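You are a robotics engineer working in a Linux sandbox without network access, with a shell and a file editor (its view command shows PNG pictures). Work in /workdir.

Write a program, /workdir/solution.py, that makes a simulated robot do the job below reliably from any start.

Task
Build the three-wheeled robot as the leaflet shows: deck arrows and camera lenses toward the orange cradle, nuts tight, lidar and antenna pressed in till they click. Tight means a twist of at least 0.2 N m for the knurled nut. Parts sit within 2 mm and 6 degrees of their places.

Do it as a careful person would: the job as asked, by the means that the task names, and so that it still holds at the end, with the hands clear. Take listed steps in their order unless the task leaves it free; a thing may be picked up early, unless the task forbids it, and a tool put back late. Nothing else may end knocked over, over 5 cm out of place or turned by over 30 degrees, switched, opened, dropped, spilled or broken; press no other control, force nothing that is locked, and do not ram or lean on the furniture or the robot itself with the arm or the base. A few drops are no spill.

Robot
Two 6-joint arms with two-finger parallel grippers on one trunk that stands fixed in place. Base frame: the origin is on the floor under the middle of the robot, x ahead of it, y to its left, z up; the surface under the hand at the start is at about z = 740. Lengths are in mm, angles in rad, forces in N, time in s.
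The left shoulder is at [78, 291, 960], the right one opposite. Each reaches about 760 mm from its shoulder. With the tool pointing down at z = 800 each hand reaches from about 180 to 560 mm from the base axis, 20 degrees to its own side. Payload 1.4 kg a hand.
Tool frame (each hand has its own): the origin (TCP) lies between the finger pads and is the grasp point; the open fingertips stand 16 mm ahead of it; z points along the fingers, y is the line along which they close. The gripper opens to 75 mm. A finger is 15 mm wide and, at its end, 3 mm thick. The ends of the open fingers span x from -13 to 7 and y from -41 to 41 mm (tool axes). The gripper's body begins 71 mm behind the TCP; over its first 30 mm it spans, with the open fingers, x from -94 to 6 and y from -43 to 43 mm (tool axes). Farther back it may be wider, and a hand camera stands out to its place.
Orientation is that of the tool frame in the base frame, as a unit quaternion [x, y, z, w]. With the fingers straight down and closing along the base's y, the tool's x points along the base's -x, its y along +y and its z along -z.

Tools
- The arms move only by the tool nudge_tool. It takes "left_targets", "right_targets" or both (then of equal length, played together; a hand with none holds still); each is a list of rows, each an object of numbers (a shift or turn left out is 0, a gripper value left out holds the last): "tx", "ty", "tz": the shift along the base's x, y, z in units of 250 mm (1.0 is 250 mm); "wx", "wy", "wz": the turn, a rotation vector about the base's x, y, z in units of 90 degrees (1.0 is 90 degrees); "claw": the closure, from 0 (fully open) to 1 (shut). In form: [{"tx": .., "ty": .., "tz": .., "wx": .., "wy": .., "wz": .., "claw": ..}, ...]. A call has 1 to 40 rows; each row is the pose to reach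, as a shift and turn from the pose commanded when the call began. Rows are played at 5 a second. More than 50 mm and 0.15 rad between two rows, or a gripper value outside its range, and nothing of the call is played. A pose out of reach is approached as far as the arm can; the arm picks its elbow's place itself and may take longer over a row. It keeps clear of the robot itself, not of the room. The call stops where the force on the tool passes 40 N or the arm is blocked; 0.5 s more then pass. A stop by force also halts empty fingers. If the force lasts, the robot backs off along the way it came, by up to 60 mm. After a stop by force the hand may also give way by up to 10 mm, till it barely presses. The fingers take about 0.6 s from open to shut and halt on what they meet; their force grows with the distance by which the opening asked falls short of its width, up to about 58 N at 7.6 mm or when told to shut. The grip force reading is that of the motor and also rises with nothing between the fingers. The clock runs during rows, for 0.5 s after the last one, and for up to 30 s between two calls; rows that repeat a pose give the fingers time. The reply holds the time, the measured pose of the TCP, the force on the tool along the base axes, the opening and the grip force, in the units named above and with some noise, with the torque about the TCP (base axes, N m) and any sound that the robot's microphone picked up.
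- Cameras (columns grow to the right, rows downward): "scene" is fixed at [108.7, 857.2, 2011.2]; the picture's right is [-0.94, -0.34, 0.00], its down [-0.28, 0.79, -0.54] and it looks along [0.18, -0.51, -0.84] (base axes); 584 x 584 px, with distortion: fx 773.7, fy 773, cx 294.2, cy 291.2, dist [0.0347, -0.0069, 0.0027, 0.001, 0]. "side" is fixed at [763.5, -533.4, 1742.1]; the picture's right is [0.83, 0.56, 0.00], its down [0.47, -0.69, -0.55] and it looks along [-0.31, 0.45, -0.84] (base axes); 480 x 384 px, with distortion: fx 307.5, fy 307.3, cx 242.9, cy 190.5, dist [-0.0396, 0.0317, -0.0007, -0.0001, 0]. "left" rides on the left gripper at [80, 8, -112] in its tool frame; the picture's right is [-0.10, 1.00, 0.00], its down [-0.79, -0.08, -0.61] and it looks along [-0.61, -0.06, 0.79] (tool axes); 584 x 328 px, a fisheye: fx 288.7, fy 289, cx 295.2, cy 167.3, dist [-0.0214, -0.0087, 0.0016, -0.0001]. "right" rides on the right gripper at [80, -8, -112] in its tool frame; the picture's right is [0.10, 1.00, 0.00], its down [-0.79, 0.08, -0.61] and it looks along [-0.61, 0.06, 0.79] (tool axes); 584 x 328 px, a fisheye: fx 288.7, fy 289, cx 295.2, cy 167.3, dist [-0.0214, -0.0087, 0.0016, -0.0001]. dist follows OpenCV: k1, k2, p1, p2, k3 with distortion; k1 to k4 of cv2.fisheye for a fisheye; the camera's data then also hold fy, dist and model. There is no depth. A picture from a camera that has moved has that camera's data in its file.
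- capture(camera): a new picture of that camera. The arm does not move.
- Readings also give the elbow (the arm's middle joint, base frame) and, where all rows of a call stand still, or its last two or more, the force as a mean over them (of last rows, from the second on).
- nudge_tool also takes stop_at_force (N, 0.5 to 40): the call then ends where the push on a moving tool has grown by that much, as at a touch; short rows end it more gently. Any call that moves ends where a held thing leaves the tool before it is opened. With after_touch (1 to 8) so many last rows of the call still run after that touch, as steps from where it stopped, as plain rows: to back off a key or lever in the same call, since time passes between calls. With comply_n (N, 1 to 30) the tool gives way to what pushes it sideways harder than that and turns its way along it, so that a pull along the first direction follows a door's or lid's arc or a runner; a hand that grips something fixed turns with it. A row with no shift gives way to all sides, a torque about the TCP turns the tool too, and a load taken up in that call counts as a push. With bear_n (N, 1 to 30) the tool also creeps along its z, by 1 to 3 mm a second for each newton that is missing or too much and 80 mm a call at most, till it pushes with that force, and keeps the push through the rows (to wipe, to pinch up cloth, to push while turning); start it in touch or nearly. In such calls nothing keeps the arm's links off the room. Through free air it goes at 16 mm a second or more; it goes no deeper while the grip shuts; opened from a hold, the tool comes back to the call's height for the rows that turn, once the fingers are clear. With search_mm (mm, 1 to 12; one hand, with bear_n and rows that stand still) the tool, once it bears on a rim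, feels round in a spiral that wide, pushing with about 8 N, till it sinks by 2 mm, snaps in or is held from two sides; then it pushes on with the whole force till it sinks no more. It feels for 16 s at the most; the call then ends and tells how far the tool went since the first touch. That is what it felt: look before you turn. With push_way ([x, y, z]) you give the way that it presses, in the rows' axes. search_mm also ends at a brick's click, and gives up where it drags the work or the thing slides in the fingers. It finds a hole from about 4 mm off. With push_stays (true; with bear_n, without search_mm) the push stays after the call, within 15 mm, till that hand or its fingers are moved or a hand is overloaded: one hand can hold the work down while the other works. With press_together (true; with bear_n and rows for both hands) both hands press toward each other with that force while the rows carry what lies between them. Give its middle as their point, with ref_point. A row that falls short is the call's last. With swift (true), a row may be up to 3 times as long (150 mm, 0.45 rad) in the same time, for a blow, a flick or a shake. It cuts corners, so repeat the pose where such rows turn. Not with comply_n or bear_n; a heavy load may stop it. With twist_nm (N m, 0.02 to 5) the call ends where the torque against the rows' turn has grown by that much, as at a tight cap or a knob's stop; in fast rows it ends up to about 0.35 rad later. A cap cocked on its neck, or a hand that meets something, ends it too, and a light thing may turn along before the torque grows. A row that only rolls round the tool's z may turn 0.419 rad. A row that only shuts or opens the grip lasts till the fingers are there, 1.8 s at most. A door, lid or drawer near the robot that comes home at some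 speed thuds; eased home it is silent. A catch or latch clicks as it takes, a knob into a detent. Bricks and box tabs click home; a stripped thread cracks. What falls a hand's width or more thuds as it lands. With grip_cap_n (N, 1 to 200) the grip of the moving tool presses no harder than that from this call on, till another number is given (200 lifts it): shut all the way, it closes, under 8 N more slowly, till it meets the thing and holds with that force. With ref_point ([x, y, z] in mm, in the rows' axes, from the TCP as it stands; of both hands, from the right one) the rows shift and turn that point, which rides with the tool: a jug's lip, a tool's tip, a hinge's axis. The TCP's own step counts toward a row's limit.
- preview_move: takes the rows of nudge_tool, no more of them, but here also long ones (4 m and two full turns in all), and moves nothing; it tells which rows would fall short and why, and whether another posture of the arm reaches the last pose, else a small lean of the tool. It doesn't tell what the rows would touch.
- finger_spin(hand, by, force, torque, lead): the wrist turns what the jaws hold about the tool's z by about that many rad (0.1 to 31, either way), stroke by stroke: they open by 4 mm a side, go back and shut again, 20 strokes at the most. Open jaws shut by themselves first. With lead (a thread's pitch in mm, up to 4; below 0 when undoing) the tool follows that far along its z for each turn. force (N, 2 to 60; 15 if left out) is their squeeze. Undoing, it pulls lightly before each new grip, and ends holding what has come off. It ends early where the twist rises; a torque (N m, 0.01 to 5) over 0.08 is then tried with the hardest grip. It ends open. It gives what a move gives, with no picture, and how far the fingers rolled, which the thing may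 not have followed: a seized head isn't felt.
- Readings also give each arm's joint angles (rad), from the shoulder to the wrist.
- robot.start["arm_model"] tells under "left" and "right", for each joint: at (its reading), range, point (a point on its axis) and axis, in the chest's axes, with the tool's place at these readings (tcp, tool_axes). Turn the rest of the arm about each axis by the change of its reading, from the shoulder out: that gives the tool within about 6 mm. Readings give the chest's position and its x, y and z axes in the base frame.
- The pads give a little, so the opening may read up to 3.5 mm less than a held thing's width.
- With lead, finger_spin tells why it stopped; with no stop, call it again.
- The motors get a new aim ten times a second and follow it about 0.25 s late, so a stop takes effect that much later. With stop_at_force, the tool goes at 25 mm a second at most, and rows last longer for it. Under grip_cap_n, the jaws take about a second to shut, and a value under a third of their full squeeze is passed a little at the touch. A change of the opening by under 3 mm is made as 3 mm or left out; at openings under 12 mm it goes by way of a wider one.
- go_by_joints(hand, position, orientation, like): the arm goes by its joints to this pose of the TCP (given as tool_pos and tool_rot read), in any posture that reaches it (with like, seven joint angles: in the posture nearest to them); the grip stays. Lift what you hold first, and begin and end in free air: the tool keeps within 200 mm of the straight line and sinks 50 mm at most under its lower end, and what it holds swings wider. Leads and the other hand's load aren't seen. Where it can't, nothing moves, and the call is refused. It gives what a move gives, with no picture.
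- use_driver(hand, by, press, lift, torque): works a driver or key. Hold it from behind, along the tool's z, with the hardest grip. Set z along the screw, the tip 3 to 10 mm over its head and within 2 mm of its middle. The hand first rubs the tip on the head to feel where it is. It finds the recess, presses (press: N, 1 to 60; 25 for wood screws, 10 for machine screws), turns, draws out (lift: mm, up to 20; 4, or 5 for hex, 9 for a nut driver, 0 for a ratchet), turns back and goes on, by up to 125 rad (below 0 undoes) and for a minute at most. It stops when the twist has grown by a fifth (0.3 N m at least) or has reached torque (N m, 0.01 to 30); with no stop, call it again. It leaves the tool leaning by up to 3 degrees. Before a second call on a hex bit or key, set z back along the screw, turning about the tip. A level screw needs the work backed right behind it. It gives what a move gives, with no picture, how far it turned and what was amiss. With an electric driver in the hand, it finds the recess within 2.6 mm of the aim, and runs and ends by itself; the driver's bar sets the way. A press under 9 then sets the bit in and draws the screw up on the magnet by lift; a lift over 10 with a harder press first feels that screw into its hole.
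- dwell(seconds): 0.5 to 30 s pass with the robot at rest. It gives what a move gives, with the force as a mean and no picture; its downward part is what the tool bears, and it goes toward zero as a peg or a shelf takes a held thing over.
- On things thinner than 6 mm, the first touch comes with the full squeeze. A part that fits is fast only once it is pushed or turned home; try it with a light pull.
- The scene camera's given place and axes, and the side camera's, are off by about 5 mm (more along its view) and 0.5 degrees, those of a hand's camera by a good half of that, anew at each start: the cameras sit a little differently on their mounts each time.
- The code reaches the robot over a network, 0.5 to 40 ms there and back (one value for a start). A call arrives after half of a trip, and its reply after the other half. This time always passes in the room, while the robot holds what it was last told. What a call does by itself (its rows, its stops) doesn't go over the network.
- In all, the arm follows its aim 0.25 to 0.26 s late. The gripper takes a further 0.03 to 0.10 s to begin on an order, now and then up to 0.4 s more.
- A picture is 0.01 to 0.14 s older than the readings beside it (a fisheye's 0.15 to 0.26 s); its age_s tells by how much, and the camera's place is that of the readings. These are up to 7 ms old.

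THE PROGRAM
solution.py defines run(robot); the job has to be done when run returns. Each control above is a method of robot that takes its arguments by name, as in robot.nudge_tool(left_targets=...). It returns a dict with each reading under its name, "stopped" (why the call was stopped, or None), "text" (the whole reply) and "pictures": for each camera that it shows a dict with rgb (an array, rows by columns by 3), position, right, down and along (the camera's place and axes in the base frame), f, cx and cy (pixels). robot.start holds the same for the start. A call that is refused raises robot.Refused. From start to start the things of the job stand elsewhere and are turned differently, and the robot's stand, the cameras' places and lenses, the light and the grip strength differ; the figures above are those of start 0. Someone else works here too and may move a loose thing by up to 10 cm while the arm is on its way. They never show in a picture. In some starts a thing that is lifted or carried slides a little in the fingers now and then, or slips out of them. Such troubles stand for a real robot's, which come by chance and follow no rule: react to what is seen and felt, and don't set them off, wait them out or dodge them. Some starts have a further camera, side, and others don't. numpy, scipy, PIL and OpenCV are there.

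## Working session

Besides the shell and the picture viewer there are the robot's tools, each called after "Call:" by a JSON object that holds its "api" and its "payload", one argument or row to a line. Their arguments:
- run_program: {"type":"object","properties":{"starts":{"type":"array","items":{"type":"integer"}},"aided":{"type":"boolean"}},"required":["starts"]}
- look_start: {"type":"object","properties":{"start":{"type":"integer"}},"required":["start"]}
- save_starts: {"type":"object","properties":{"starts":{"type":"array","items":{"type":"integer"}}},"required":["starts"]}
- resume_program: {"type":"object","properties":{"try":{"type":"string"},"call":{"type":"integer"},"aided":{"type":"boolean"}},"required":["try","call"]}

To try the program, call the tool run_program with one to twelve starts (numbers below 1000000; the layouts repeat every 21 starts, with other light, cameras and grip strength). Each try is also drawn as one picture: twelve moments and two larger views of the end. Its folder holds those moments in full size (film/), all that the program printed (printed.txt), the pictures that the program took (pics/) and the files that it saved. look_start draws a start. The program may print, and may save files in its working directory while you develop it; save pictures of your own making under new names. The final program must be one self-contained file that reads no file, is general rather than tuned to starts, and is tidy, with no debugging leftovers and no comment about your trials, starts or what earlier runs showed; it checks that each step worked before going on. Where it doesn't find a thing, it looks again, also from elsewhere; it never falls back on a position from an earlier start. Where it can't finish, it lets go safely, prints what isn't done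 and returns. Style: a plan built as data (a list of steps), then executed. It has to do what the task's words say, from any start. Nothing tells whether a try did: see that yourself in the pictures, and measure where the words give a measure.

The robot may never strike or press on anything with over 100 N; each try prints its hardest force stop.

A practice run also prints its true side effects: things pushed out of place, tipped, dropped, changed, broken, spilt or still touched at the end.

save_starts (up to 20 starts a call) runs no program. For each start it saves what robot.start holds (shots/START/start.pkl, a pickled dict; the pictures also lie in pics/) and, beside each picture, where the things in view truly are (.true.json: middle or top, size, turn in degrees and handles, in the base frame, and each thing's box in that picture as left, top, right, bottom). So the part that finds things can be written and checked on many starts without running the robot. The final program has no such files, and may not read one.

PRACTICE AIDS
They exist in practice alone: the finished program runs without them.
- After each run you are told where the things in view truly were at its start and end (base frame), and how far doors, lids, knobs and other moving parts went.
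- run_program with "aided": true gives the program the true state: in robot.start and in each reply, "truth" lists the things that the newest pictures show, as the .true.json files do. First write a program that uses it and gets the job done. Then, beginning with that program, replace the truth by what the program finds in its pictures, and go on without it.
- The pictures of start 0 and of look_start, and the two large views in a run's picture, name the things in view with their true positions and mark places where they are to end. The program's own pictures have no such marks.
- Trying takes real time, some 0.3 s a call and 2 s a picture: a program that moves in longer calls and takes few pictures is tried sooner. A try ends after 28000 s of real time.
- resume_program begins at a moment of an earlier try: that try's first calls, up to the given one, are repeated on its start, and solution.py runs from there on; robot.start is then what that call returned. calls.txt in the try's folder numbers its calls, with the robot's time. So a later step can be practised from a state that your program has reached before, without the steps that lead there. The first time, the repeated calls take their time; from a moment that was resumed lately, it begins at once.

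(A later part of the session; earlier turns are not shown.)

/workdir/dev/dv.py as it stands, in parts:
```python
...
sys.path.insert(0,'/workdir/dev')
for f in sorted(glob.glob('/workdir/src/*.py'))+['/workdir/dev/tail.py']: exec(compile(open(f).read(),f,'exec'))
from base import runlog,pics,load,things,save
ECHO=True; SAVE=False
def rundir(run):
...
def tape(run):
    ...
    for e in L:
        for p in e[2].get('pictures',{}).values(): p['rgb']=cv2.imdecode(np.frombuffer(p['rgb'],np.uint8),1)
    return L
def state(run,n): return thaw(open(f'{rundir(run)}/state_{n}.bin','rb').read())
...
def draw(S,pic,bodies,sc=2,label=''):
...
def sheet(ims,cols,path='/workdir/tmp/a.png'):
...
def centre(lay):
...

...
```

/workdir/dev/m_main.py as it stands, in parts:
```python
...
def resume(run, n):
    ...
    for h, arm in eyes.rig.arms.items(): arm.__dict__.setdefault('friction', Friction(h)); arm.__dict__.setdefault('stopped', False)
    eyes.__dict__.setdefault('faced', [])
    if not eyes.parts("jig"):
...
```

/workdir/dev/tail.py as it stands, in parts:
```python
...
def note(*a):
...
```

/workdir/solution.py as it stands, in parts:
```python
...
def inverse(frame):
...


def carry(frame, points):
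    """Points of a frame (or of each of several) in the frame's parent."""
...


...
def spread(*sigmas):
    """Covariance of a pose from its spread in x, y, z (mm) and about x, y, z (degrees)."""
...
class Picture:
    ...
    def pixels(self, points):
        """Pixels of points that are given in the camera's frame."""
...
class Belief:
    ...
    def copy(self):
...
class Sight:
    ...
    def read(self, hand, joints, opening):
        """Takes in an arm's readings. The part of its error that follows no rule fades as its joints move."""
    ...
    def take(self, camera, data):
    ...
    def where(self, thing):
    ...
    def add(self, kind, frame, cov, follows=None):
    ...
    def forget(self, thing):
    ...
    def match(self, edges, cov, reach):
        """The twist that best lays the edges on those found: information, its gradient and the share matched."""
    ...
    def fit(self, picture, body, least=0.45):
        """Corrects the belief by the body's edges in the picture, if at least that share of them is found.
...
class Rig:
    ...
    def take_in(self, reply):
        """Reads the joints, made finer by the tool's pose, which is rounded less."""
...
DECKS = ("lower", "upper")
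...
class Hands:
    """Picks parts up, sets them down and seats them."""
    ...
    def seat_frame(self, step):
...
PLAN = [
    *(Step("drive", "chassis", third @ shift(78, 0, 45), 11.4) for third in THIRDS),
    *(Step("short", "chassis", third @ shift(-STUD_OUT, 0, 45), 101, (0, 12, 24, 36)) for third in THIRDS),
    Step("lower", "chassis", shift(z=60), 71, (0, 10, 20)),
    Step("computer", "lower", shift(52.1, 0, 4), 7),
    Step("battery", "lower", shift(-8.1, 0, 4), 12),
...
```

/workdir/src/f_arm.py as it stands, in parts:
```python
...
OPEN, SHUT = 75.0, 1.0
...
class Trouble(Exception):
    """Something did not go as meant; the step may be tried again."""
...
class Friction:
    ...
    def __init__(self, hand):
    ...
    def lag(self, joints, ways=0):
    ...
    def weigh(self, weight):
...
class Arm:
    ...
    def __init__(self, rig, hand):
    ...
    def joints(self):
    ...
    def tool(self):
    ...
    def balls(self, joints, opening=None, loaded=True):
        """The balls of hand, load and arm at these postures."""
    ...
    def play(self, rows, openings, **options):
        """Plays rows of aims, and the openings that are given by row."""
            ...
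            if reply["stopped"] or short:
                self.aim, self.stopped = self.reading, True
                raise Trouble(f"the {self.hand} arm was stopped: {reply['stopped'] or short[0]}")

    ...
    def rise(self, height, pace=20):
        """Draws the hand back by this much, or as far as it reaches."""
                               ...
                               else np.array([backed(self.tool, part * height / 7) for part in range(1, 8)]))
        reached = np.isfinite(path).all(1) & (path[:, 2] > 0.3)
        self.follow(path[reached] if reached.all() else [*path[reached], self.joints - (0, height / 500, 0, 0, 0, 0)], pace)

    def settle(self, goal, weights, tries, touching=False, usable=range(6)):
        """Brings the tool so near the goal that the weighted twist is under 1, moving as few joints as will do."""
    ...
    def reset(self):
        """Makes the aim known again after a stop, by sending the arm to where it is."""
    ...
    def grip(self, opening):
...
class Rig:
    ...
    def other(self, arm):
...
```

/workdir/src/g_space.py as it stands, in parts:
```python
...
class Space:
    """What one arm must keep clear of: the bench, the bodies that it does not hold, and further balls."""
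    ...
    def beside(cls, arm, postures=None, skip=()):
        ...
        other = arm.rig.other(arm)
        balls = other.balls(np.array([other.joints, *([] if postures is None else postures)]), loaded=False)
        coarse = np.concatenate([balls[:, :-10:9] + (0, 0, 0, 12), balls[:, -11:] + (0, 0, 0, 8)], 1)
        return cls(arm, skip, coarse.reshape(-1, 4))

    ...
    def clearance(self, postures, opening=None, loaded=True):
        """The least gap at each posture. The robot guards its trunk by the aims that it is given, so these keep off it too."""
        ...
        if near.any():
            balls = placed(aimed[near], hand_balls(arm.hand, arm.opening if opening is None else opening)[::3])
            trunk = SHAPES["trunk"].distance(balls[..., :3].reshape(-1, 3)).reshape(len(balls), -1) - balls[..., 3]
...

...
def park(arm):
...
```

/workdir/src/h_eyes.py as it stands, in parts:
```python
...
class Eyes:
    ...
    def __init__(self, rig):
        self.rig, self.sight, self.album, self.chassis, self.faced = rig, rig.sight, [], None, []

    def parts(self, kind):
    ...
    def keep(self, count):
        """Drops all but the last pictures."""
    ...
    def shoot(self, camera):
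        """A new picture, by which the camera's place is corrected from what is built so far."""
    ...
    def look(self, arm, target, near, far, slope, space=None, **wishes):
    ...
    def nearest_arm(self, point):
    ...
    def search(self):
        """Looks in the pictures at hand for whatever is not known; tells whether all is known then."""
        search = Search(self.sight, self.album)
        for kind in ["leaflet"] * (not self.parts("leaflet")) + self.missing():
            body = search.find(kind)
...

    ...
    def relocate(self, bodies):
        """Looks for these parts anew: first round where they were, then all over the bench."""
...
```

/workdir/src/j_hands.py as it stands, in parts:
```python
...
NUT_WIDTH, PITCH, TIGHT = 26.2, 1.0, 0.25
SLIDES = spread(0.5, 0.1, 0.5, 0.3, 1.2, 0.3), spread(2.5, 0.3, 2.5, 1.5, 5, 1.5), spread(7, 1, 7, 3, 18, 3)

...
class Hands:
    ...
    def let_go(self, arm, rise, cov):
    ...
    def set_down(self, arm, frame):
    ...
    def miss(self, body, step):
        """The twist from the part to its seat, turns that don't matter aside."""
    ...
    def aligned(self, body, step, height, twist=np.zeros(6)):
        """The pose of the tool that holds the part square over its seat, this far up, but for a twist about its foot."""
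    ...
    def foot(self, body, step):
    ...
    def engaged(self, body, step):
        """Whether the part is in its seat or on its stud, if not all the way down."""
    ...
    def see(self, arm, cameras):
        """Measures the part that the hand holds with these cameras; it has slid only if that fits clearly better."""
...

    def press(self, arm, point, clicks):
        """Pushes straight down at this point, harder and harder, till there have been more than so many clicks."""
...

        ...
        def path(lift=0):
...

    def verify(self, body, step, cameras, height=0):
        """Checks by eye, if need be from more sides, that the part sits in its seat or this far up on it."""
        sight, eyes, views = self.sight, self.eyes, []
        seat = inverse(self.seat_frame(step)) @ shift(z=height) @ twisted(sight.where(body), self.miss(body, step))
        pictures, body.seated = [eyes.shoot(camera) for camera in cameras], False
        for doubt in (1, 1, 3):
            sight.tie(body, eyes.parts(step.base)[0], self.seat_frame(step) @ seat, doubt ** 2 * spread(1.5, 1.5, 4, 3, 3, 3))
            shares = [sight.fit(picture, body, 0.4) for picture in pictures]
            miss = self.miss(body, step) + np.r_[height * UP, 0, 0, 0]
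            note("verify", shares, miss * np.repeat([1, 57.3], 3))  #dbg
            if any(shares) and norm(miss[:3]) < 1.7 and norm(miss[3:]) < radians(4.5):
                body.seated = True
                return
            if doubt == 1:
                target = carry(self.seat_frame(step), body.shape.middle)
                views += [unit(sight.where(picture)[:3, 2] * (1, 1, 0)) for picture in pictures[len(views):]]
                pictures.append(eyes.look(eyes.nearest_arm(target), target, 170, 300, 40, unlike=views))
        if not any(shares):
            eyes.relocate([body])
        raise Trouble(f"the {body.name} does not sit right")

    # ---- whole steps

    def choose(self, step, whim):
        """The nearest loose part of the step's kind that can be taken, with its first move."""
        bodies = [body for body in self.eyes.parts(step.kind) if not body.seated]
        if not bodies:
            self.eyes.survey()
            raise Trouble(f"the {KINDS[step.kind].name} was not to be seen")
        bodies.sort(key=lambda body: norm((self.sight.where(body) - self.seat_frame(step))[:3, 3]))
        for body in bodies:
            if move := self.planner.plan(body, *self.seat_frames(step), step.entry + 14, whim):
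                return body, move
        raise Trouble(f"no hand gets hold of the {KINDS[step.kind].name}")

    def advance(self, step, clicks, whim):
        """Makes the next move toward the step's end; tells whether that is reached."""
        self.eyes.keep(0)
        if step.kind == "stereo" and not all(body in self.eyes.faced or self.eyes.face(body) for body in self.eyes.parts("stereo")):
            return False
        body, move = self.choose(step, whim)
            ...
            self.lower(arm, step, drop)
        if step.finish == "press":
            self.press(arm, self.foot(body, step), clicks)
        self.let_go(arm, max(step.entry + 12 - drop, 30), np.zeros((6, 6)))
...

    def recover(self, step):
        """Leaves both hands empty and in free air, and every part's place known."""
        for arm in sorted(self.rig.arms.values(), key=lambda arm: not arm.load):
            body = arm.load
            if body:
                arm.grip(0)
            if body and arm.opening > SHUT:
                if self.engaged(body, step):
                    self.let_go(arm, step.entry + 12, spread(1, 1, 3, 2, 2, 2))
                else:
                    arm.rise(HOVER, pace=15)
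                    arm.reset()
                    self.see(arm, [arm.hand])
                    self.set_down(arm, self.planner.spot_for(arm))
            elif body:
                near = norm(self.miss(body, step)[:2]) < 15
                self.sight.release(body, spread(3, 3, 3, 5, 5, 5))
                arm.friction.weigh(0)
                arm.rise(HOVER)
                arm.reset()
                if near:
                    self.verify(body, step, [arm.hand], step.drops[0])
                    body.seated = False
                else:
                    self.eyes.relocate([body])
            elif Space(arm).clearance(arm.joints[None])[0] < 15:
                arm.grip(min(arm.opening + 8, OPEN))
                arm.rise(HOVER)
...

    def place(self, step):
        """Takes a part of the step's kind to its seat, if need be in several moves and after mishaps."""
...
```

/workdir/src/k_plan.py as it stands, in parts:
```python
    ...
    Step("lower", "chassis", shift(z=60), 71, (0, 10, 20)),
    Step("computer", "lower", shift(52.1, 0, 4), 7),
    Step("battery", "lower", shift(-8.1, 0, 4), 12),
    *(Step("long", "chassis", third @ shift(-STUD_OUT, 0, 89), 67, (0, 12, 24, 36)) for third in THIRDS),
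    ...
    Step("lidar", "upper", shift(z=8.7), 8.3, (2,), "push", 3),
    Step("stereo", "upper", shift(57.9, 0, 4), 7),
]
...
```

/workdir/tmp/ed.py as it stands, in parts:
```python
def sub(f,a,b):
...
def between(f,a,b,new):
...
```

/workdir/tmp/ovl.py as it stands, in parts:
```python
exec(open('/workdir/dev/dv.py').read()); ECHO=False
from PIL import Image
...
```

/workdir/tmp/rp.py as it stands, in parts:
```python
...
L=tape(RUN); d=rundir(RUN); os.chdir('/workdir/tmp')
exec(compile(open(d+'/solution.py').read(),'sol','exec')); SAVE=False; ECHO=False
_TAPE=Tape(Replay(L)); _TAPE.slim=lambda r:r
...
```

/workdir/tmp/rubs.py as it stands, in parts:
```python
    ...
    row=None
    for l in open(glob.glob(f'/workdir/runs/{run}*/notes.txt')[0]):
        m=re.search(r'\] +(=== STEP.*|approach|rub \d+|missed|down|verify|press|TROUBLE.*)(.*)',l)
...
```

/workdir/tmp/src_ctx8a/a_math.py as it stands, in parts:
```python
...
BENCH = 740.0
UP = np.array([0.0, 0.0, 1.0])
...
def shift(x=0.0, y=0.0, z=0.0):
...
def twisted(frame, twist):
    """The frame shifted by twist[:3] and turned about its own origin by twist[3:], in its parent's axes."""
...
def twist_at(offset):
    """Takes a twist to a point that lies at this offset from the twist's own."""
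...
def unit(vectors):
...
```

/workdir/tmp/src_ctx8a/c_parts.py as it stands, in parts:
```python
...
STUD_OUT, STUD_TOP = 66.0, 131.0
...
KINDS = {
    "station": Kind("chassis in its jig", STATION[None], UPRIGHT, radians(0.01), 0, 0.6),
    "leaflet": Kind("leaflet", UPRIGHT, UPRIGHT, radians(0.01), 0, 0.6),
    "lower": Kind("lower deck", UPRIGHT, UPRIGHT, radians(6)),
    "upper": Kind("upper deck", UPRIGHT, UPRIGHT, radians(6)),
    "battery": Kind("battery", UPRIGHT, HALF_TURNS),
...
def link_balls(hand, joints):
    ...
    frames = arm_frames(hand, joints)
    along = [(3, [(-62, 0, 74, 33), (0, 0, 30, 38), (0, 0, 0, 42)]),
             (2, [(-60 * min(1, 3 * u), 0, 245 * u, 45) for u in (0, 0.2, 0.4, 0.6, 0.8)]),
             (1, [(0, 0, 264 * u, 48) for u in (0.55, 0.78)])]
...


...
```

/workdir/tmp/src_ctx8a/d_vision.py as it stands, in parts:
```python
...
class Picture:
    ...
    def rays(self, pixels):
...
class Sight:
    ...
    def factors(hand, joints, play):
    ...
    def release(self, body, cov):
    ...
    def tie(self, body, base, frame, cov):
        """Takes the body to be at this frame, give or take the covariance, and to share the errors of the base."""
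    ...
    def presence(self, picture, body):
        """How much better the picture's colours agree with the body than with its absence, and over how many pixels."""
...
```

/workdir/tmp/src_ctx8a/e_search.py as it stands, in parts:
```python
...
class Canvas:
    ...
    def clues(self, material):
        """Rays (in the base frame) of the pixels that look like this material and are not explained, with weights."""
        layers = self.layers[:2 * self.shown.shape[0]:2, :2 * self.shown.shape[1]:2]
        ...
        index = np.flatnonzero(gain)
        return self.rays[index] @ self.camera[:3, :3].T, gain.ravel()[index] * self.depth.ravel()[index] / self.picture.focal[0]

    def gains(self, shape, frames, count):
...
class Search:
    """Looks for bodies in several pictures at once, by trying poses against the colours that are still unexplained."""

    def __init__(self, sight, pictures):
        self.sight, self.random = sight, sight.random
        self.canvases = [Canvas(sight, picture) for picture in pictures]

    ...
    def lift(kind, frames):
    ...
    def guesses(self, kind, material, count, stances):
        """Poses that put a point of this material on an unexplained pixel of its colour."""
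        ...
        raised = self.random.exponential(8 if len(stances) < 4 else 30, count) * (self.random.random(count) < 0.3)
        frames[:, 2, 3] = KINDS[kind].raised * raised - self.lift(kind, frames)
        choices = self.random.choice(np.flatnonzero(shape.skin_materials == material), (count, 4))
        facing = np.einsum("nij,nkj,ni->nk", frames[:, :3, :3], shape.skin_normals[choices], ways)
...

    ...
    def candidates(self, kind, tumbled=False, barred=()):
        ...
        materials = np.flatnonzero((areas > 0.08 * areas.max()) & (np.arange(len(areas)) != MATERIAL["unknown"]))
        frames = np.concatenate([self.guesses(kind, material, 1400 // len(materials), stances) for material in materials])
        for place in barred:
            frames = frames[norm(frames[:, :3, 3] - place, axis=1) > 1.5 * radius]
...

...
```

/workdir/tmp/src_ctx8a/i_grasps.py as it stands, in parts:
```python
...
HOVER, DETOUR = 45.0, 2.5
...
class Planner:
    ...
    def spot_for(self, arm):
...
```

View /workdir/tmp/a.png

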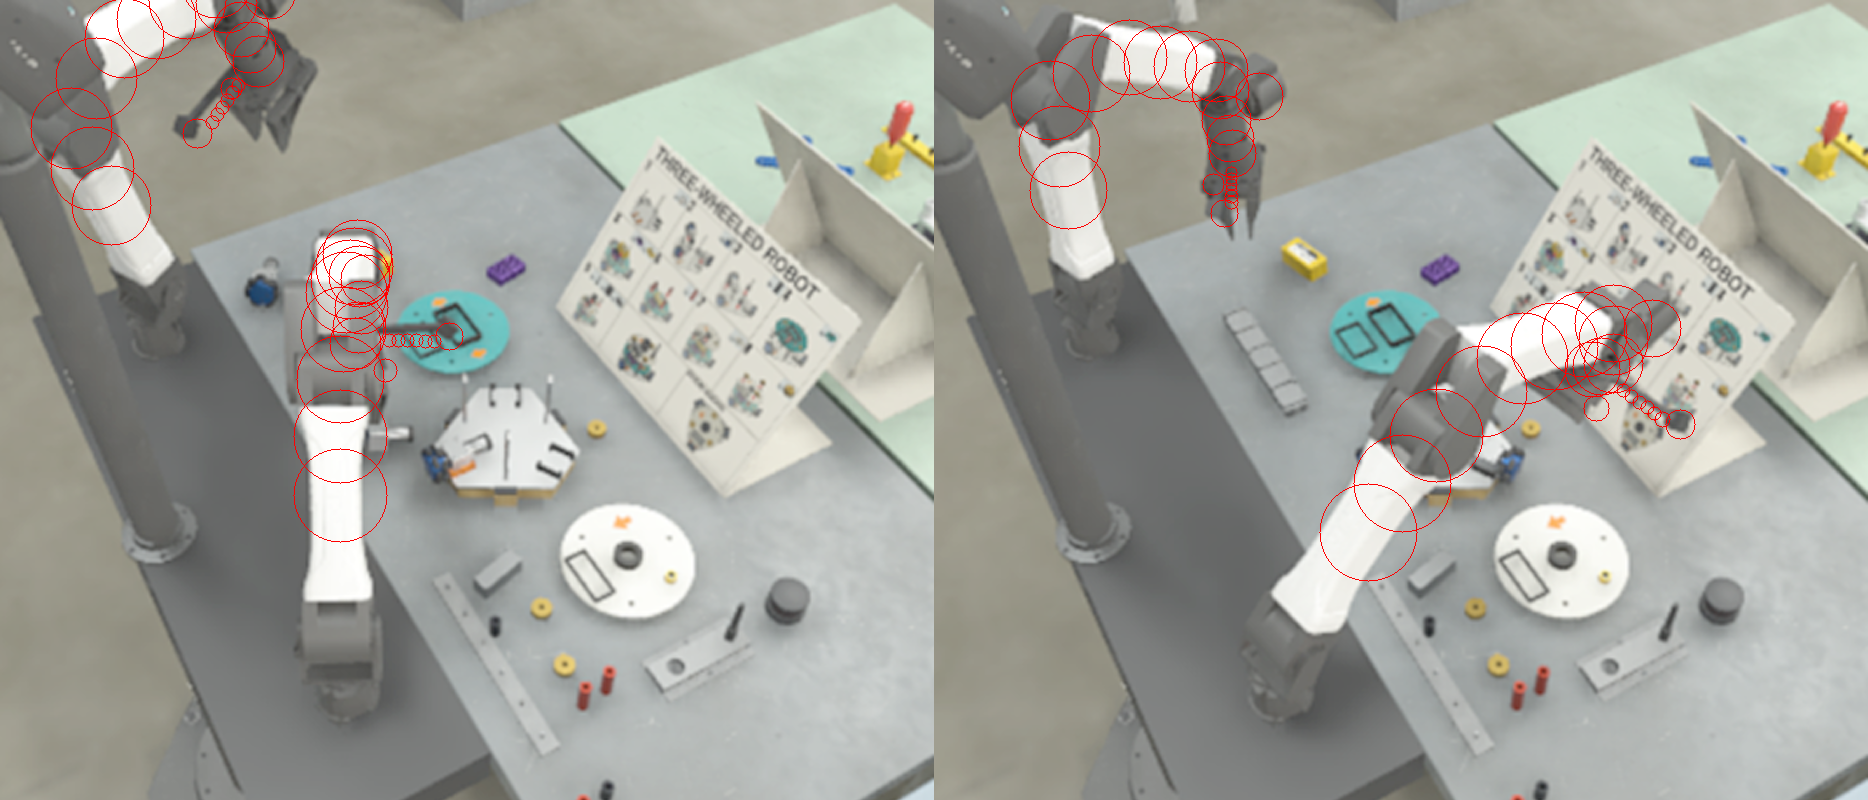

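```bash
cd /workdir && cat > tmp/crop.py <<'E'
# crop.py RUN state_call kind half scale calls... : crops round a body's place in a saved state (with its edges at that state's pose, camera by readings)
exec(open('/workdir/dev/dv.py').read()); ECHO=False
import re
run,n,kind,half,sc=sys.argv[1],int(sys.argv[2]),sys.argv[3],int(sys.argv[4]),float(sys.argv[5]); L=tape(run)
base=int(re.match(r'\[(\d+)',open(rundir(run)+'/notes.txt').read())[1]); base=base if 'RESUME=' in open(rundir(run)+'/solution.py').read()[-400:] else 0
eyes=state(run,n); S=eyes.sight; ims=[]; calls=list(map(int,sys.argv[6:]))
step=PLAN[int(kind)]; hands=Hands.__new__(Hands); hands.eyes,hands.rig,hands.sight=eyes,eyes.rig,S
for i in range(n+1,max(calls)+1):
    name,kw,r,_=L[i-base]
    if name!='capture':
        if 'refused' not in r: eyes.rig.take_in(r)
    elif i in calls:
        p=S.take(kw['camera'],r['pictures'][kw['camera']])
        for b in S.bodies:
            if b is eyes.chassis or b.seated and b.kind in DECKS: S.fit(p,b)
        body=S.add(step.kind,hands.seat_frame(step),spread(*[.01]*6))
        c=p.pixels(carry(inverse(S.where(p))@S.where(body),body.shape.middle)).astype(int)
        row=[]
        for bodies in ([],[body]):
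            im=np.pad(draw(S,p,bodies,int(sc)),((500,500),(500,500),(0,0))); x,y=c*int(sc)+500; h=half*int(sc); im=im[y-h:y+h,x-h:x+h].copy()
            cv2.putText(im,f'{i} {kw["camera"]}',(4,14),0,.5,(255,255,0),1); row.append(im)
        ims.append(np.vstack(row)); S.forget(body)
sheet(ims,len(ims))
E
grep -E "^\[2(6[6-9]|7[0-5]) " runs/027_start11/notes.txt | grep "short" | sed 's/  */ /g' | cut -c1-200; python - <<'E'
exec(open('/workdir/dev/dv.py').read())
L=tape(27); print([(i,e[1]['camera']) for i,e in enumerate(L) if e[0]=='capture' and 255<i<285])
E
python tmp/crop.py 27 236 3 40 5 267 268 271 275
```

```text
[268 554s] fit right short 0.67 18 (3.46 60.55) moved [-0.09 0.49 -4.46 2.2 1.82 -0.12] sd [1.52 1.52 4.01 3. 3. 3. ]
[271 560s] fit right short 0.64 18 (3.47 60.65) moved [-0.08 0.47 -4.45 2.09 1.84 -0.09] sd [1.52 1.52 4.01 3. 3. 3. ]
[271 560s] fit right short 0.69 35 (0.61 476.91) moved [ 0.33 -0.36 0.12 -2.5 -1.86 -0.02] sd [1.37 0.74 0.74 2.27 2.44 2.98]
[275 567s] fit right short 0.67 12 (3.09 59.85) moved [-1.03 1.2 -4.03 2.69 -0.62 0.14] sd [ 4.51 4.51 12. 9. 9. 9. ]
[275 567s] fit right short 0.67 37 (0.72 461.75) moved [ 1.54 -0.94 -0.39 -2.01 -0.87 -1.73] sd [3.72 1.69 1.7 4.69 4.44 8.68]
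[275 567s] fit right short 0.60 35 (0.89 458.72) moved [ 0.17 0.12 0.18 0.46 -0.8 -0.25] sd [0.68 0.4 0.47 1.46 2.53 8.35]
[275 567s] TROUBLE the short spacer does not sit right
[275 569s] plan short direct 2.42 best 2.42 pick 2.11 seat 0.93
[(256, 'right'), (267, 'left'), (268, 'right'), (271, 'right'), (275, 'right'), (279, 'left'), (282, 'left')]
```

View /workdir/tmp/a.png

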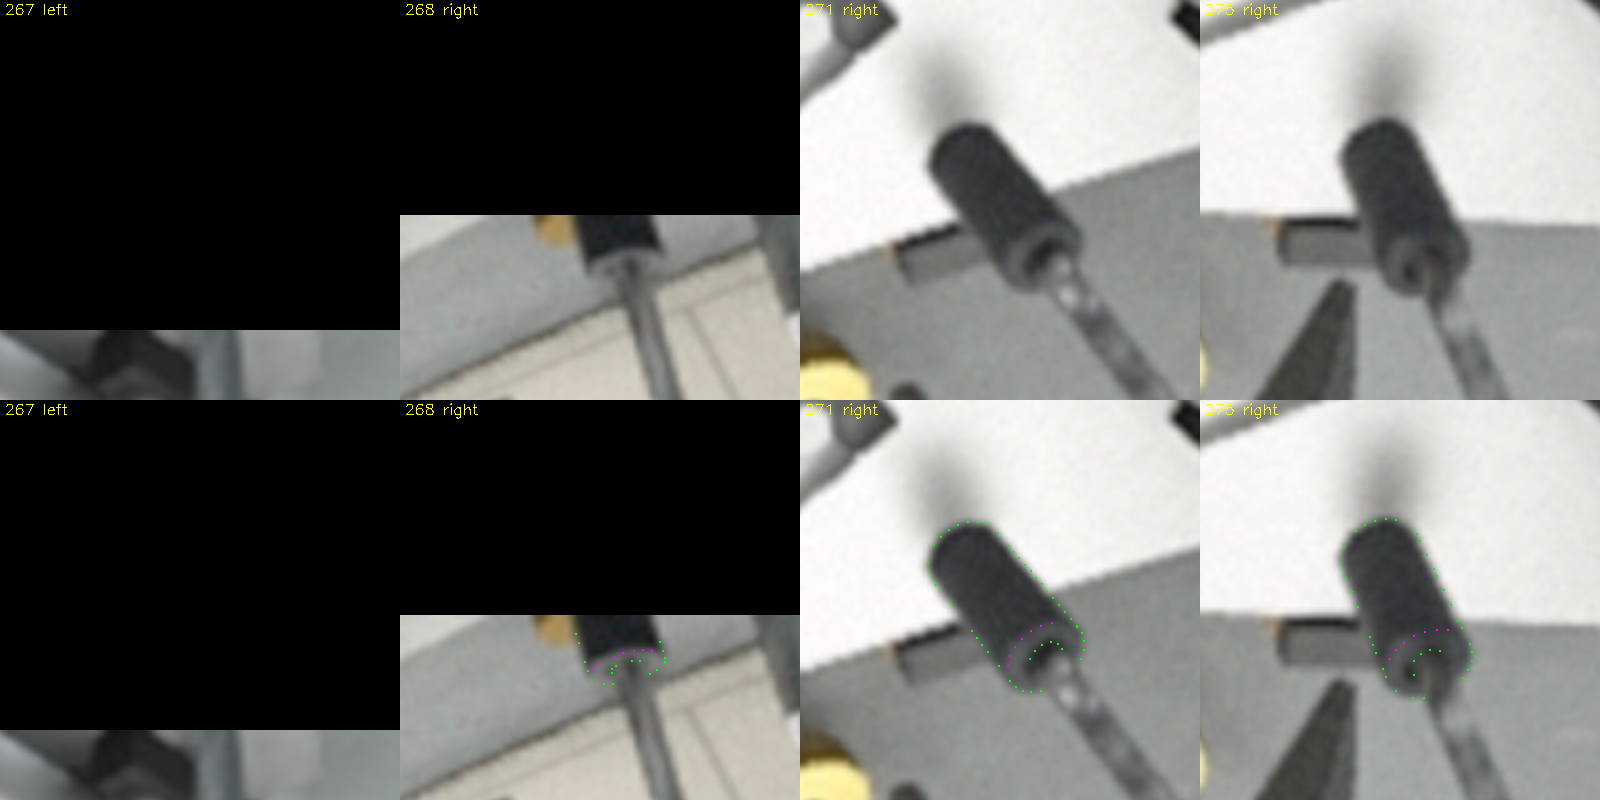

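```bash
cd /workdir && grep -A400 "STEP 5" runs/027_start11/notes.txt | grep -v "fit .*chassis" | sed 's/  */ /g' | cut -c1-170 | head -30; grep -E "^\[(279|282) " runs/027_start11/notes.txt | sed 's/  */ /g' | cut -c1-200; awk '/^\[61 /' runs/027_start11/notes.txt | grep found | cut -c1-80 | tail -22;  grep found runs/027_start11/notes.txt | grep -v "^\[61 " | cut -c1-80
```

```text
[460 932s] === STEP 5 short
[495 982s] fit left short 0.15 35 (-0.34 153.13) moved [-3.46 0.02 -2.24 3.31 -0.74 1.36] sd [2.54 2.53 3.13 6. 6. 4. ]
[495 982s] fit left short 0.06 24 (0.96 142.62) moved [ 1.74 1.22 0.68 0.3 -0.06 -0.6 ] sd [2.54 2.52 3.13 6. 6. 4. ]
[495 982s] fit right short 0.09 25 (2.27 75.32) moved [-1.53 1.67 2.45 -3.38 -0.15 -1.23] sd [2.54 2.53 3.13 6. 6. 4. ]
[495 982s] candidate short [326.54 -11. 747.57] 342.66 1.15 0.00
[495 982s] fit left short 0.20 27 (2.46 163.26) moved [0.43 0.95 0.04 2.6 3.85 6.06] sd [2.57 2.53 3.12 6. 6. 4. ]
[495 982s] candidate short [472.14 74.03 747.08] 293.51 2.57 0.00
[495 982s] fit right short 0.23 34 (0.85 222.70) moved [ 1.07 -2.74 -2.54 -4.32 -0.7 7.98] sd [2.54 2.53 3.13 6. 6. 4. ]
[495 982s] candidate short [325.54 -35.81 748. ] 298.51 1.47 0.00
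[495 982s] fit left short 0.16 28 (2.75 95.97) moved [-0.44 -0.04 -0.35 -2.42 -1.02 0.4 ] sd [2.56 2.53 3.12 6. 6. 4. ]
[495 982s] candidate short [468.71 67.37 747.78] 210.19 2.80 0.00
[495 983s] fit right short 0.42 47 (2.25 385.88) moved [-4.57 2.55 2.15 -1.15 -0.44 -0.27] sd [3.07 2.9 3.24 6. 6.01 4.01]
[495 983s] fit right short 0.66 31 (-0.49 204.15) moved [ 0.35 -0.5 -4.17 5.86 0.42 -0.26] sd [2.11 1.8 2.52 5.97 3.82 2.28]
[495 983s] fit scene short 0.43 24 (-0.43 124.13) moved [-0.03 -6.23 -4.71 -1.96 0.5 -0.57] sd [1.22 1.73 2.07 5.61 2.34 1.81]
[495 983s] fit side short 0.64 11 (-0.45 26.27) moved [-0.02 -0.12 1.07 -0.39 0.21 -0.16] sd [0.91 0.49 1.18 5.57 1.71 1.22]
[495 983s] candidate short [ 278.18 -638.31 747.04] 407.89 0.54 0.51
[495 983s] fit right short 0.10 27 (2.13 182.13) moved [-0.7 -1.96 -3.93 5.2 -1.13 -0.97] sd [2.54 2.53 3.13 6. 6. 4. ]
[495 983s] fit left short 0.31 17 (1.11 27.87) moved [-1.8 -3.85 4.62 4.62 -1.9 2.57] sd [2.54 2.53 3.13 6. 6. 4. ]
[495 983s] candidate short [327.59 -24.75 747.65] 302.57 1.70 0.00
[495 983s] fit left short 0.22 28 (2.04 183.89) moved [1.58 1.16 0.67 0.24 6.32 0.96] sd [2.57 2.53 3.12 6. 6. 4. ]
[495 983s] candidate short [468.57 76.77 747.77] 296.17 2.13 0.00
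[495 983s] fit left short 0.20 13 (2.97 82.34) moved [-2.56 -2.34 -0.77 -0.38 0.33 -0.17] sd [2.56 2.53 3.12 6. 6. 4. ]
[495 983s] candidate short [461.15 71.13 747.11] 240.26 2.91 0.00
[495 983s] fit right short 0.45 29 (1.95 359.76) moved [-1.8 -0.26 1.74 0.37 0.73 -0.39] sd [3.09 2.91 3.24 6. 6.01 4.01]
[495 983s] fit right short 0.57 18 (0.02 172.02) moved [-2.4 0.17 -3.95 0.08 0.32 -0.3 ] sd [2.13 1.88 2.47 5.97 3.44 2.67]
[495 983s] fit scene short 0.61 19 (-0.41 120.71) moved [ 0.73 0.32 0.52 -0.33 -1.09 0.98] sd [1.3 1.85 2.1 5.96 2.88 2.57]
[495 983s] fit side short 0.72 10 (-0.42 25.95) moved [-0.08 -0.12 1.14 -0.52 0.15 -0.2 ] sd [0.98 0.49 1.19 5.94 1.88 1.37]
[495 983s] found short [ 273.26 -643.81 740.93]
[495 983s] TROUBLE the short spacer was not to be seen
[495 988s] TROUBLE no hand gets hold of the short spacer
[279 579s] fit left chassis 0.72 310 (2.79 15665.33) moved [-1.45 -0.38 -0.83 0.15 0.39 0.14] sd [1.63 1.14 1.06 0.2 0.31 0.2 ]
[279 579s] fit left upper 0.77 102 (0.38 1489.13) moved [ 0.14 0.01 0. -0.01 0.02 0.04] sd [0.5 0.4 0.37 0.12 0.13 0.14]
[279 579s] fit left stereo 0.61 63 (1.90 854.21) moved [-0.18 -0.19 0.6 0.11 0.18 0.09] sd [0.24 0.42 0.24 0.35 0.21 0.2 ]
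[279 579s] fit left lidar 0.83 45 (3.96 444.70) moved [-0.1 -0.11 0.15 -0.04 0.13 -0.88] sd [0.38 0.46 0.39 0.3 0.3 2.35]
[279 579s] fit left short 0.69 42 (3.87 886.15) moved [-0.57 -0.24 0.59 -1.17 2.23 -6.64] sd [0.58 0.4 0.43 1.34 2.13 7.28]
[279 579s] fit left nut 0.75 32 (2.85 525.13) moved [-0.06 0.28 0.11 0.41 1.3 0.8 ] sd [0.31 0.35 0.28 0.73 0.73 3.75]
[282 582s] fit left chassis 0.74 314 (3.15 18114.88) moved [ 0.16 -0.14 0.17 0.07 -0.06 -0.04] sd [1.28 0.84 0.84 0.16 0.26 0.16]
[282 582s] fit left upper 0.84 27 (0.01 357.56) moved [-0.28 0. -0.09 0.01 0. -0.03] sd [0.38 0.37 0.37 0.1 0.11 0.12]
[282 582s] fit left short 0.09 10 (3.65 163.94) moved [ 0.03 0.04 0.08 -0.03 0.04 0.37] sd [0.19 0.29 0.27 0.56 0.56 6.21]
[282 582s] relocate (short) ([496.12 -18.96 780.88])
[61 94s] found lower [476.37 216.9  751.98]
[61 96s] found upper [ 474.79 -253.52  751.4 ]
[61 98s] found battery [438.27 420.01 740.01]
[61 99s] found computer [618.67 297.35 739.37]
[61 101s] found drive [241.38 -72.49 760.66]
[61 103s] found drive [291.38 343.85 769.68]
[61 105s] found drive [270.08 450.32 761.29]
[61 106s] found long [ 351.74 -387.36  762.01]
[61 107s] found long [ 316.72 -390.18  762.09]
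[61 109s] found long [ 240.78 -501.72  762.02]
[61 110s] found nut [ 339.43 -260.32  738.42]
[61 111s] found nut [ 321.85 -340.99  738.05]
[61 112s] found nut [560.8  -51.14 739.28]
[61 113s] found lidar [ 607.05 -405.23  738.42]
[61 115s] found stereo [ 316.79 -190.54  737.17]
[61 116s] found antenna [ 517.79 -407.89  752.4 ]
[61 117s] found short [223.41 138.85 754.48]
[61 118s] found short [ 275.06 -254.14  752.46]
[61 119s] found short [ 278.73 -495.78  754.05]
[289 597s] found short None
[324 644s] found short None
[359 701s] found short None
[366 717s] REFUSED go_by_joints it found no way there; nothing moved
[367 721s] REFUSED go_by_joints it found no way there; nothing moved
[495 983s] found short [ 273.26 -643.81  740.93]
```

```bash
cd /workdir && grep found runs/028_start16/notes.txt | cut -c1-70; cat src/b_shapes.py | sed -n 1,60p
```

```text
[60 112s] found lower [471.67 215.81 751.87]
[60 115s] found upper [ 470.82 -255.08  752.1 ]
[60 116s] found battery [469.66 405.48 739.97]
[60 117s] found computer [647.43 280.82 739.91]
[60 119s] found drive [322.45 484.16 761.36]
[60 121s] found drive [240.48 280.79 761.62]
[60 123s] found drive [517.28 486.34 762.75]
[60 124s] found long [249.32 -36.81 764.52]
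[60 125s] found long [ 382.84 -484.13  762.89]
[60 126s] found long [ 593.39 -354.04  763.24]
[60 127s] found nut [ 305.23 -228.66  739.19]
[60 128s] found nut [ 347.84 -426.01  738.84]
[60 129s] found nut [ 255.69 -500.36  738.68]
[60 130s] found lidar [ 580.69 -466.12  738.92]
[60 132s] found stereo [ 318.49 -356.91  738.38]
[60 133s] found antenna [ 514.6  -411.85  753.34]
[60 134s] found short [233.45  98.02 754.86]
[60 136s] found short [ 548.45 -106.56  753.31]
[60 137s] found short [ 613.78 -150.75  752.47]
# ---------------------------------------------------------------- shapes

# Tones of a face that looks up (brightness and two colour differences, the bench being 1, 0, 0), then
# how much its brightness and its hue vary.
MATERIALS = {
    "unknown": (0.85, 0.01, 0.02, 0.6, 0.08), "bench": (1, 0, 0, 0.13, 0.016), "shadow": (0.8, 0, 0, 0.16, 0.018),
    "gloom": (0.6, 0, 0, 0.35, 0.02), "fixture": (1.13, 0.01, 0.01, 0.22, 0.016), "gripper": (0.55, 0.01, 0.01, 0.3, 0.02),
    "black": (0.47, 0, 0, 0.3, 0.02), "ink": (0.28, 0, -0.01, 0.3, 0.03), "dark": (0.6, 0, 0, 0.2, 0.018),
    "hole": (0.3, 0.01, 0.02, 0.65, 0.06), "rubber": (0.43, 0, -0.01, 0.32, 0.035), "rim": (0.4, -0.07, -0.04, 0.45, 0.08),
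    "steel": (1.05, 0.01, 0, 0.33, 0.016), "alloy": (1.4, 0.02, 0.01, 0.24, 0.016), "case": (0.8, 0, 0, 0.2, 0.018),
    "plate": (1.68, 0.04, 0.03, 0.16, 0.02), "white": (1.72, 0.04, 0.05, 0.14, 0.02), "label": (1.6, 0.03, 0.05, 0.35, 0.05),
    "paper": (1.55, 0.07, 0.1, 0.28, 0.025), "wood": (0.86, 0.1, 0.21, 0.28, 0.04), "teal": (0.97, -0.33, -0.16, 0.16, 0.06),
    "orange": (1.07, 0.48, 0.52, 0.25, 0.1), "red": (0.67, 0.5, 0.3, 0.22, 0.1), "brass": (1.05, 0.17, 0.45, 0.33, 0.07),
    "yellow": (1.34, 0.21, 0.72, 0.18, 0.08), "purple": (0.78, 0.16, -0.26, 0.22, 0.04),
    "fins": (0.66, 0.15, -0.25, 0.25, 0.04), "blue": (0.55, -0.1, -0.24, 0.25, 0.1),
}
MATERIAL = {name: index for index, name in enumerate(MATERIALS)}
MATERIAL_TABLE = np.array(list(MATERIALS.values()), np.float32)
TO_TONES = np.array([[1 / 3, 1 / 3, 1 / 3], [0.6, -0.6, 0], [0.3, 0.3, -0.6]]).T


def lit(material, upness):
    """Tones of a material on a face whose normal has this upward part."""
    light = np.clip(0.5 + 0.5 * upness, 0.42, 1).astype(np.float32)
    return MATERIAL_TABLE[material, :3] * light[..., None] ** np.array([1, 0.7, 0.7], np.float32)


def shades(tones):
    """Tones as the log of the brightness and a hue that hardly depends on it."""
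    return np.concatenate([np.log(tones[..., :1] + 0.08), tones[..., 1:] / (tones[..., :1] + 0.15)], -1)


def likeness(seen, expected, material):
    """Log likelihood of the shades seen where a material should show the expected ones."""
    bright, hue = MATERIAL_TABLE[material, 3], MATERIAL_TABLE[material, 4]
    miss = (seen - expected) ** 2
    return -np.log(bright * hue * hue) - 3.5 * np.log1p((miss[..., 0] / bright ** 2 + (miss[..., 1] + miss[..., 2]) / hue ** 2) / 4)


def prism(outline, bottom, top, material):
    return np.array([(x, y, z) for z in (bottom, top) for x, y in outline], float), material


def box(xs, ys, zs, material):
    return prism(list(itertools.product(xs, ys)), *zs, material)


def cylinder(radius, bottom, top, material, at=(0, 0), top_radius=None, sides=24):
    angles = np.arange(sides) * 2 * np.pi / sides
    ring = np.c_[np.cos(angles), np.sin(angles), 0 * angles] * 2 / (1 + np.cos(np.pi / sides))
    return np.vstack([ring * radius + (*at, bottom), ring * (top_radius or radius) + (*at, top)]), material


def moved(frame, solids):
    return [(carry(frame, points), material) for points, material in solids]


def threefold(solids):
    return [solid for k in range(3) for solid in moved(turn("z", k * 2 * np.pi / 3), solids)]
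```

```bash
cd /workdir && python - <<'E'
exec(open('/workdir/dev/dv.py').read())
for run in (18,27):
    L=tape(run); seen={}
    for e in L:
        for t in e[2].get('truth',[]): seen[t['name'],round(t['centre'][0]/15),round(t['centre'][1]/15),round(t['centre'][2]/15)]=t
    T=[e[2]['truth'] for e in L if e[2].get('truth')]
    print(run,len(T)); print(T[-1][0])
    for t in T[-1]: print('  ',t['name'],t['centre'],t['yaw'],t.get('tilt'),t['size'])
E
```

```text
18 380
{'name': 'drive unit', 'centre': [463.0, -83.0, 785.0], 'size': [93.0, 54.0, 54.0], 'yaw': -59.0, 'tilt': 0, 'foot_top_z': [758.0, 812.0]}
   drive unit [463.0, -83.0, 785.0] -59.0 0 [93.0, 54.0, 54.0]
   drive unit [461.0, 43.0, 785.0] 60.0 0 [93.0, 54.0, 54.0]
   drive unit [353.0, -21.0, 785.0] -179.0 0 [93.0, 54.0, 54.0]
   short spacer [491.0, -20.0, 785.0] 100.0 0 [15.0, 15.0, 30.0]
   short spacer [391.0, 37.0, 785.0] 136.0 0 [15.0, 15.0, 30.0]
   short spacer [393.0, -78.0, 785.0] -112.0 0 [15.0, 15.0, 30.0]
   long spacer [392.0, 37.0, 829.0] 95.0 0 [15.0, 15.0, 50.0]
   long spacer [393.0, -78.0, 829.0] 51.0 0 [15.0, 15.0, 50.0]
   long spacer [492.0, -19.0, 829.0] -171.0 0 [15.0, 15.0, 50.0]
   lower deck [425.0, -20.0, 809.0] -89.0 0 [172.0, 172.0, 17.0]
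   upper deck [426.0, -20.0, 863.0] -90.0 0 [172.0, 172.0, 18.0]
   robot battery [434.0, -20.0, 820.0] -89.0 1 [72.0, 36.0, 30.0]
   robot computer [373.0, -21.0, 815.0] 91.0 0 [56.0, 34.0, 22.0]
   stereo camera [292.0, -389.0, 754.0] -100.0 0 [66.0, 24.0, 28.0]
   knurled nut [575.0, -485.0, 748.0] 81.0 0 [27.0, 27.0, 17.0]
   knurled nut [435.0, -371.0, 748.0] 6.0 0 [27.0, 27.0, 17.0]
27 494
{'name': 'drive unit', 'centre': [462.0, -82.0, 785.0], 'size': [93.0, 54.0, 54.0], 'yaw': -60.0, 'tilt': 0, 'foot_top_z': [758.0, 812.0]}
   drive unit [462.0, -82.0, 785.0] -60.0 0 [93.0, 54.0, 54.0]
   drive unit [462.0, 44.0, 785.0] 60.0 0 [93.0, 54.0, 54.0]
   drive unit [353.0, -19.0, 785.0] -180.0 0 [93.0, 54.0, 54.0]
   short spacer [392.0, 38.0, 785.0] -17.0 0 [15.0, 15.0, 30.0]
   short spacer [492.0, -19.0, 785.0] -43.0 0 [15.0, 15.0, 30.0]
   short spacer [492.0, -19.0, 816.0] 104.0 0 [15.0, 15.0, 30.0]
   long spacer [349.0, -390.0, 765.0] -138.0 0 [15.0, 15.0, 50.0]
   long spacer [238.0, -505.0, 765.0] 133.0 0 [15.0, 15.0, 50.0]
   long spacer [314.0, -393.0, 765.0] -81.0 0 [15.0, 15.0, 50.0]
   lower deck [470.0, 215.0, 760.0] -90.0 0 [172.0, 172.0, 17.0]
   upper deck [470.0, -255.0, 761.0] -90.0 0 [172.0, 172.0, 18.0]
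   robot battery [430.0, 417.0, 755.0] -75.0 0 [72.0, 36.0, 30.0]
   robot computer [611.0, 296.0, 751.0] 11.0 0 [56.0, 34.0, 22.0]
   stereo camera [313.0, -193.0, 754.0] -166.0 0 [66.0, 24.0, 28.0]
   knurled nut [336.0, -263.0, 748.0] 121.0 0 [27.0, 27.0, 17.0]
   knurled nut [319.0, -344.0, 748.0] 90.0 0 [27.0, 27.0, 17.0]
```

```bash
cd /workdir && python - <<'E'
exec(open('tmp/ed.py').read())
sub('c_parts.py','''    along = [(3, [(-62, 0, 74, 33), (0, 0, 30, 38), (0, 0, 0, 42)]),
             (2, [(-60 * min(1, 3 * u), 0, 245 * u, 45) for u in (0, 0.2, 0.4, 0.6, 0.8)]),''','''    along = [(3, [(-64, 0, 72, 40), (0, 0, 30, 38), (0, 0, 0, 42)]),
             (2, [(0, 0, 0, 50), (-55, 0, 45, 52), *((-60, 0, z, 44) for z in (100, 150, 200))]),''')
sub('g_space.py','''        balls = other.balls(np.array([other.joints, *([] if postures is None else postures)]), loaded=False)
        coarse = np.concatenate([balls[:, :-10:9] + (0, 0, 0, 12), balls[:, -11:] + (0, 0, 0, 8)], 1)
        return cls(arm, skip, coarse.reshape(-1, 4))''','''        balls = other.balls(np.array([other.joints, *([] if postures is None else postures)]), loaded=False)
        coarse = np.concatenate([balls[:, :-11:9], balls[:, -11:]], 1)
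        return cls(arm, skip, coarse.reshape(-1, 4) + (0, 0, 0, 14 if postures is None else 32))''')
sub('g_space.py','''arm.opening if opening is None else opening)[::3])''','''arm.opening if opening is None else opening)[::-3])''')
sub('f_arm.py','''                self.aim, self.stopped = self.reading, True
''','''                trailing = 0 if reply["stopped"] else self.sight.postures[self.hand].factors[self.hand, "play"]
                self.aim, self.stopped = self.reading + self.friction.lag(self.joints, trailing), True
''')
sub('f_arm.py','(path[:, 2] > 0.3)','(path[:, 2] > 0.45)')
between('j_hands.py','    def verify(self','    # ---- whole steps','''    def verify(self, body, step, cameras, height=0):
        """Checks by eye, if need be from more sides, that the part sits in its seat or this far up on it."""
        sight, eyes = self.sight, self.eyes
        seat = inverse(self.seat_frame(step)) @ shift(z=height) @ twisted(sight.where(body), self.miss(body, step))
        pictures, body.seated = [eyes.shoot(camera) for camera in cameras], False

        def trial(prior, doubt):
            """The belief, the share of edges found and the miss, when the part may be this far from its place."""
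            sight.belief = prior.copy()
            sight.tie(body, eyes.parts(step.base)[0], self.seat_frame(step) @ seat, doubt)
            areas = np.array([sight.presence(picture, body)[1] for picture in pictures])
            shares = [(sight.fit(pictures[k], body, 0.3), areas[k] ** 0.5) for k in np.argsort(-areas) if areas[k] > 170]
            shares, weights = np.array([found for found in shares if found[0] is not None] or [(0, 1)]).T
            return sight.belief, np.average(shares, weights=weights), self.miss(body, step) + np.r_[height * UP, 0, 0, 0]

        def right(miss):
            return norm(miss[:2]) < 1.7 and miss[2] > -1.7 and norm(miss[3:]) < radians(4.5)

        for looks in range(3):
            if looks:
                target, views = carry(self.seat_frame(step), body.shape.middle), [sight.where(old)[:3, 2] for old in pictures]
                pictures.append(eyes.look(eyes.nearest_arm(target), target, 170, 300, 40, unlike=unit(np.array(views) * (1, 1, 0))))
            prior = sight.belief
            (snug, share, miss), (loose, best, far) = (trial(prior, doubt) for doubt in (SNUG, (1 + looks) ** 2 * LOOSE))
            note("verify", share, miss * np.repeat([1, 57.3], 3), best, far * np.repeat([1, 57.3], 3))  #dbg
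            body.seated = share > 0.42 and right(miss) and (share > best - 0.08 or right(far))
            sight.belief = snug if body.seated else prior
            if body.seated:
                return
        sight.belief = loose
        if best < 0.4:
            eyes.relocate([body])
        raise Trouble(f"the {body.name} does not sit right")

''')
sub('j_hands.py','''SLIDES = ''','''SNUG, LOOSE = spread(0.8, 0.8, 0.6, 1.2, 1.2, 1.5), spread(1.5, 1.5, 4, 3, 3, 3)
SLIDES = ''')
sub('j_hands.py','''    def press(self, arm, point, clicks):''','''    def centre(self, arm, step, cameras):
        """Takes the part off the walls of its pocket, in which it has some play."""
        body = arm.load
        self.see(arm, cameras)
        note("centre", self.miss(body, step) * np.repeat([1, 57.3], 3))  #dbg
        if norm(self.miss(body, step)[:2]) > 1.1:
            weights = np.diag(1 / np.array([1.2, 1.2, 2.5, 0.04, 0.04, 0.04])) @ twist_at(self.foot(body, step) - arm.tool[:3, 3])
            arm.settle(self.aligned(body, step, 1.8), weights, 6, touching=True)
            note("centred", self.miss(body, step) * np.repeat([1, 57.3], 3))  #dbg

    def press(self, arm, point, clicks):''')
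sub('j_hands.py','''        if step.finish == "press":
            self.press(''','''        if step.finish == "centre":
            self.centre(arm, step, cameras)
        if step.finish == "press":
            self.press(''')
sub('k_plan.py','shift(52.1, 0, 4), 7)','shift(52.1, 0, 4), 7, finish="centre")')
sub('k_plan.py','shift(-8.1, 0, 4), 12)','shift(-8.1, 0, 4), 12, finish="centre")')
sub('k_plan.py','shift(57.9, 0, 4), 7)','shift(57.9, 0, 4), 7, finish="centre")')
between('j_hands.py','    def recover(self, step):','    def place(self, step):','''    def recover(self, step):
        """Leaves both hands empty and in free air, and every part's place known."""
        for arm in sorted(self.rig.arms.values(), key=lambda arm: bool(arm.load)):
            body = arm.load
            arm.reset()
            if body:
                arm.grip(0)
            if body and arm.opening > SHUT and self.engaged(body, step):
                self.let_go(arm, step.entry + 12, spread(1, 1, 3, 2, 2, 2))
            elif body and arm.opening > SHUT:
                if Space(arm).clearance(arm.joints[None])[0] < 20:
                    arm.rise(HOVER, pace=15)
                self.see(arm, [arm.hand])
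                self.set_down(arm, self.planner.spot_for(arm))
            elif body:
                self.sight.release(body, spread(3, 3, 3, 5, 5, 5))
                arm.friction.weigh(0)
                arm.rise(HOVER)
                self.eyes.relocate([body])
            else:
                if Space(arm).clearance(arm.joints[None])[0] < 12:
                    arm.grip(min(arm.opening + 8, OPEN))
                    arm.rise(HOVER)
                with suppress(Trouble):
                    park(arm)

''')
# search hints
sub('e_search.py','''    def __init__(self, sight, pictures):
        self.sight, self.random = sight, sight.random
''','''    def __init__(self, sight, pictures, hints=None):
        self.sight, self.random, self.hints = sight, sight.random, hints or {}
''')
sub('e_search.py','''        frames = np.concatenate([self.guesses(kind, material, 1400 // len(materials), stances) for material in materials])
''','''        frames = np.concatenate([*(self.guesses(kind, material, 1400 // len(materials), stances) for material in materials),
                                 self.hints.get(kind, np.zeros((0, 4, 4)))])
''')
sub('e_search.py','''        return self.rays[index] @ self.camera[:3, :3].T, gain.ravel()[index] * self.depth.ravel()[index] / self.picture.focal[0]
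''','''        depth = self.depth.ravel()[index]
        return self.rays[index] @ self.camera[:3, :3].T * depth[:, None], gain.ravel()[index] * depth / self.picture.focal[0]
''')
sub('e_search.py','''"""Rays (in the base frame) of the pixels that look like this material and are not explained, with weights."""''','''"""Lines of sight, to what is known there, of the pixels that look like this material and are not explained; and weights."""''')
sub('e_search.py','''        frames[:, 2, 3] = KINDS[kind].raised * raised - self.lift(kind, frames)
''','''        beneath = np.clip((origins + ways)[:, 2] - BENCH, 0, STUD_TOP) * (self.random.random(count) < 0.5 * bool(self.hints))
        frames[:, 2, 3] = KINDS[kind].raised * np.where(beneath > 12, beneath, raised) - self.lift(kind, frames)
        ways = unit(ways)
''')
sub('h_eyes.py','''        self.rig, self.sight, self.album, self.chassis, self.faced = rig, rig.sight, [], None, []''','''        self.rig, self.sight, self.album, self.chassis, self.faced, self.hints = rig, rig.sight, [], None, [], {}''')
sub('h_eyes.py','''        search = Search(self.sight, self.album)
''','''        search = Search(self.sight, self.album, self.hints)
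''')
sub('j_hands.py','''        self.eyes.keep(0)
        if step.kind == "stereo"''','''        self.eyes.keep(0)
        self.eyes.hints = {step.kind: shift(z=np.arange(0, step.entry + 3, 3)) @ self.seat_frame(step)}
        if step.kind == "stereo"''')
sub('dev/tail.py',"eyes.__dict__.setdefault('faced', [])","eyes.__dict__.setdefault('faced', []); eyes.__dict__.setdefault('hints', {})") if False else None
s=open('dev/tail.py').read().replace("eyes.__dict__.setdefault('faced', [])","eyes.__dict__.setdefault('faced', []); eyes.__dict__.setdefault('hints', {})"); open('dev/tail.py','w').write(s)
E
grep -n "clues" src/*.py
```

```text
src/e_search.py:41:    def clues(self, material):
src/e_search.py:114:        clues = [canvas.clues(material) for canvas in self.canvases]
src/e_search.py:115:        weights = np.concatenate([weight for _, weight in clues]).astype(float)
src/e_search.py:119:        ways = np.vstack([way for way, _ in clues])[pick]
src/e_search.py:120:        origins = np.repeat([canvas.camera[:3, 3] for canvas in self.canvases], [len(way) for way, _ in clues], 0)[pick]
```

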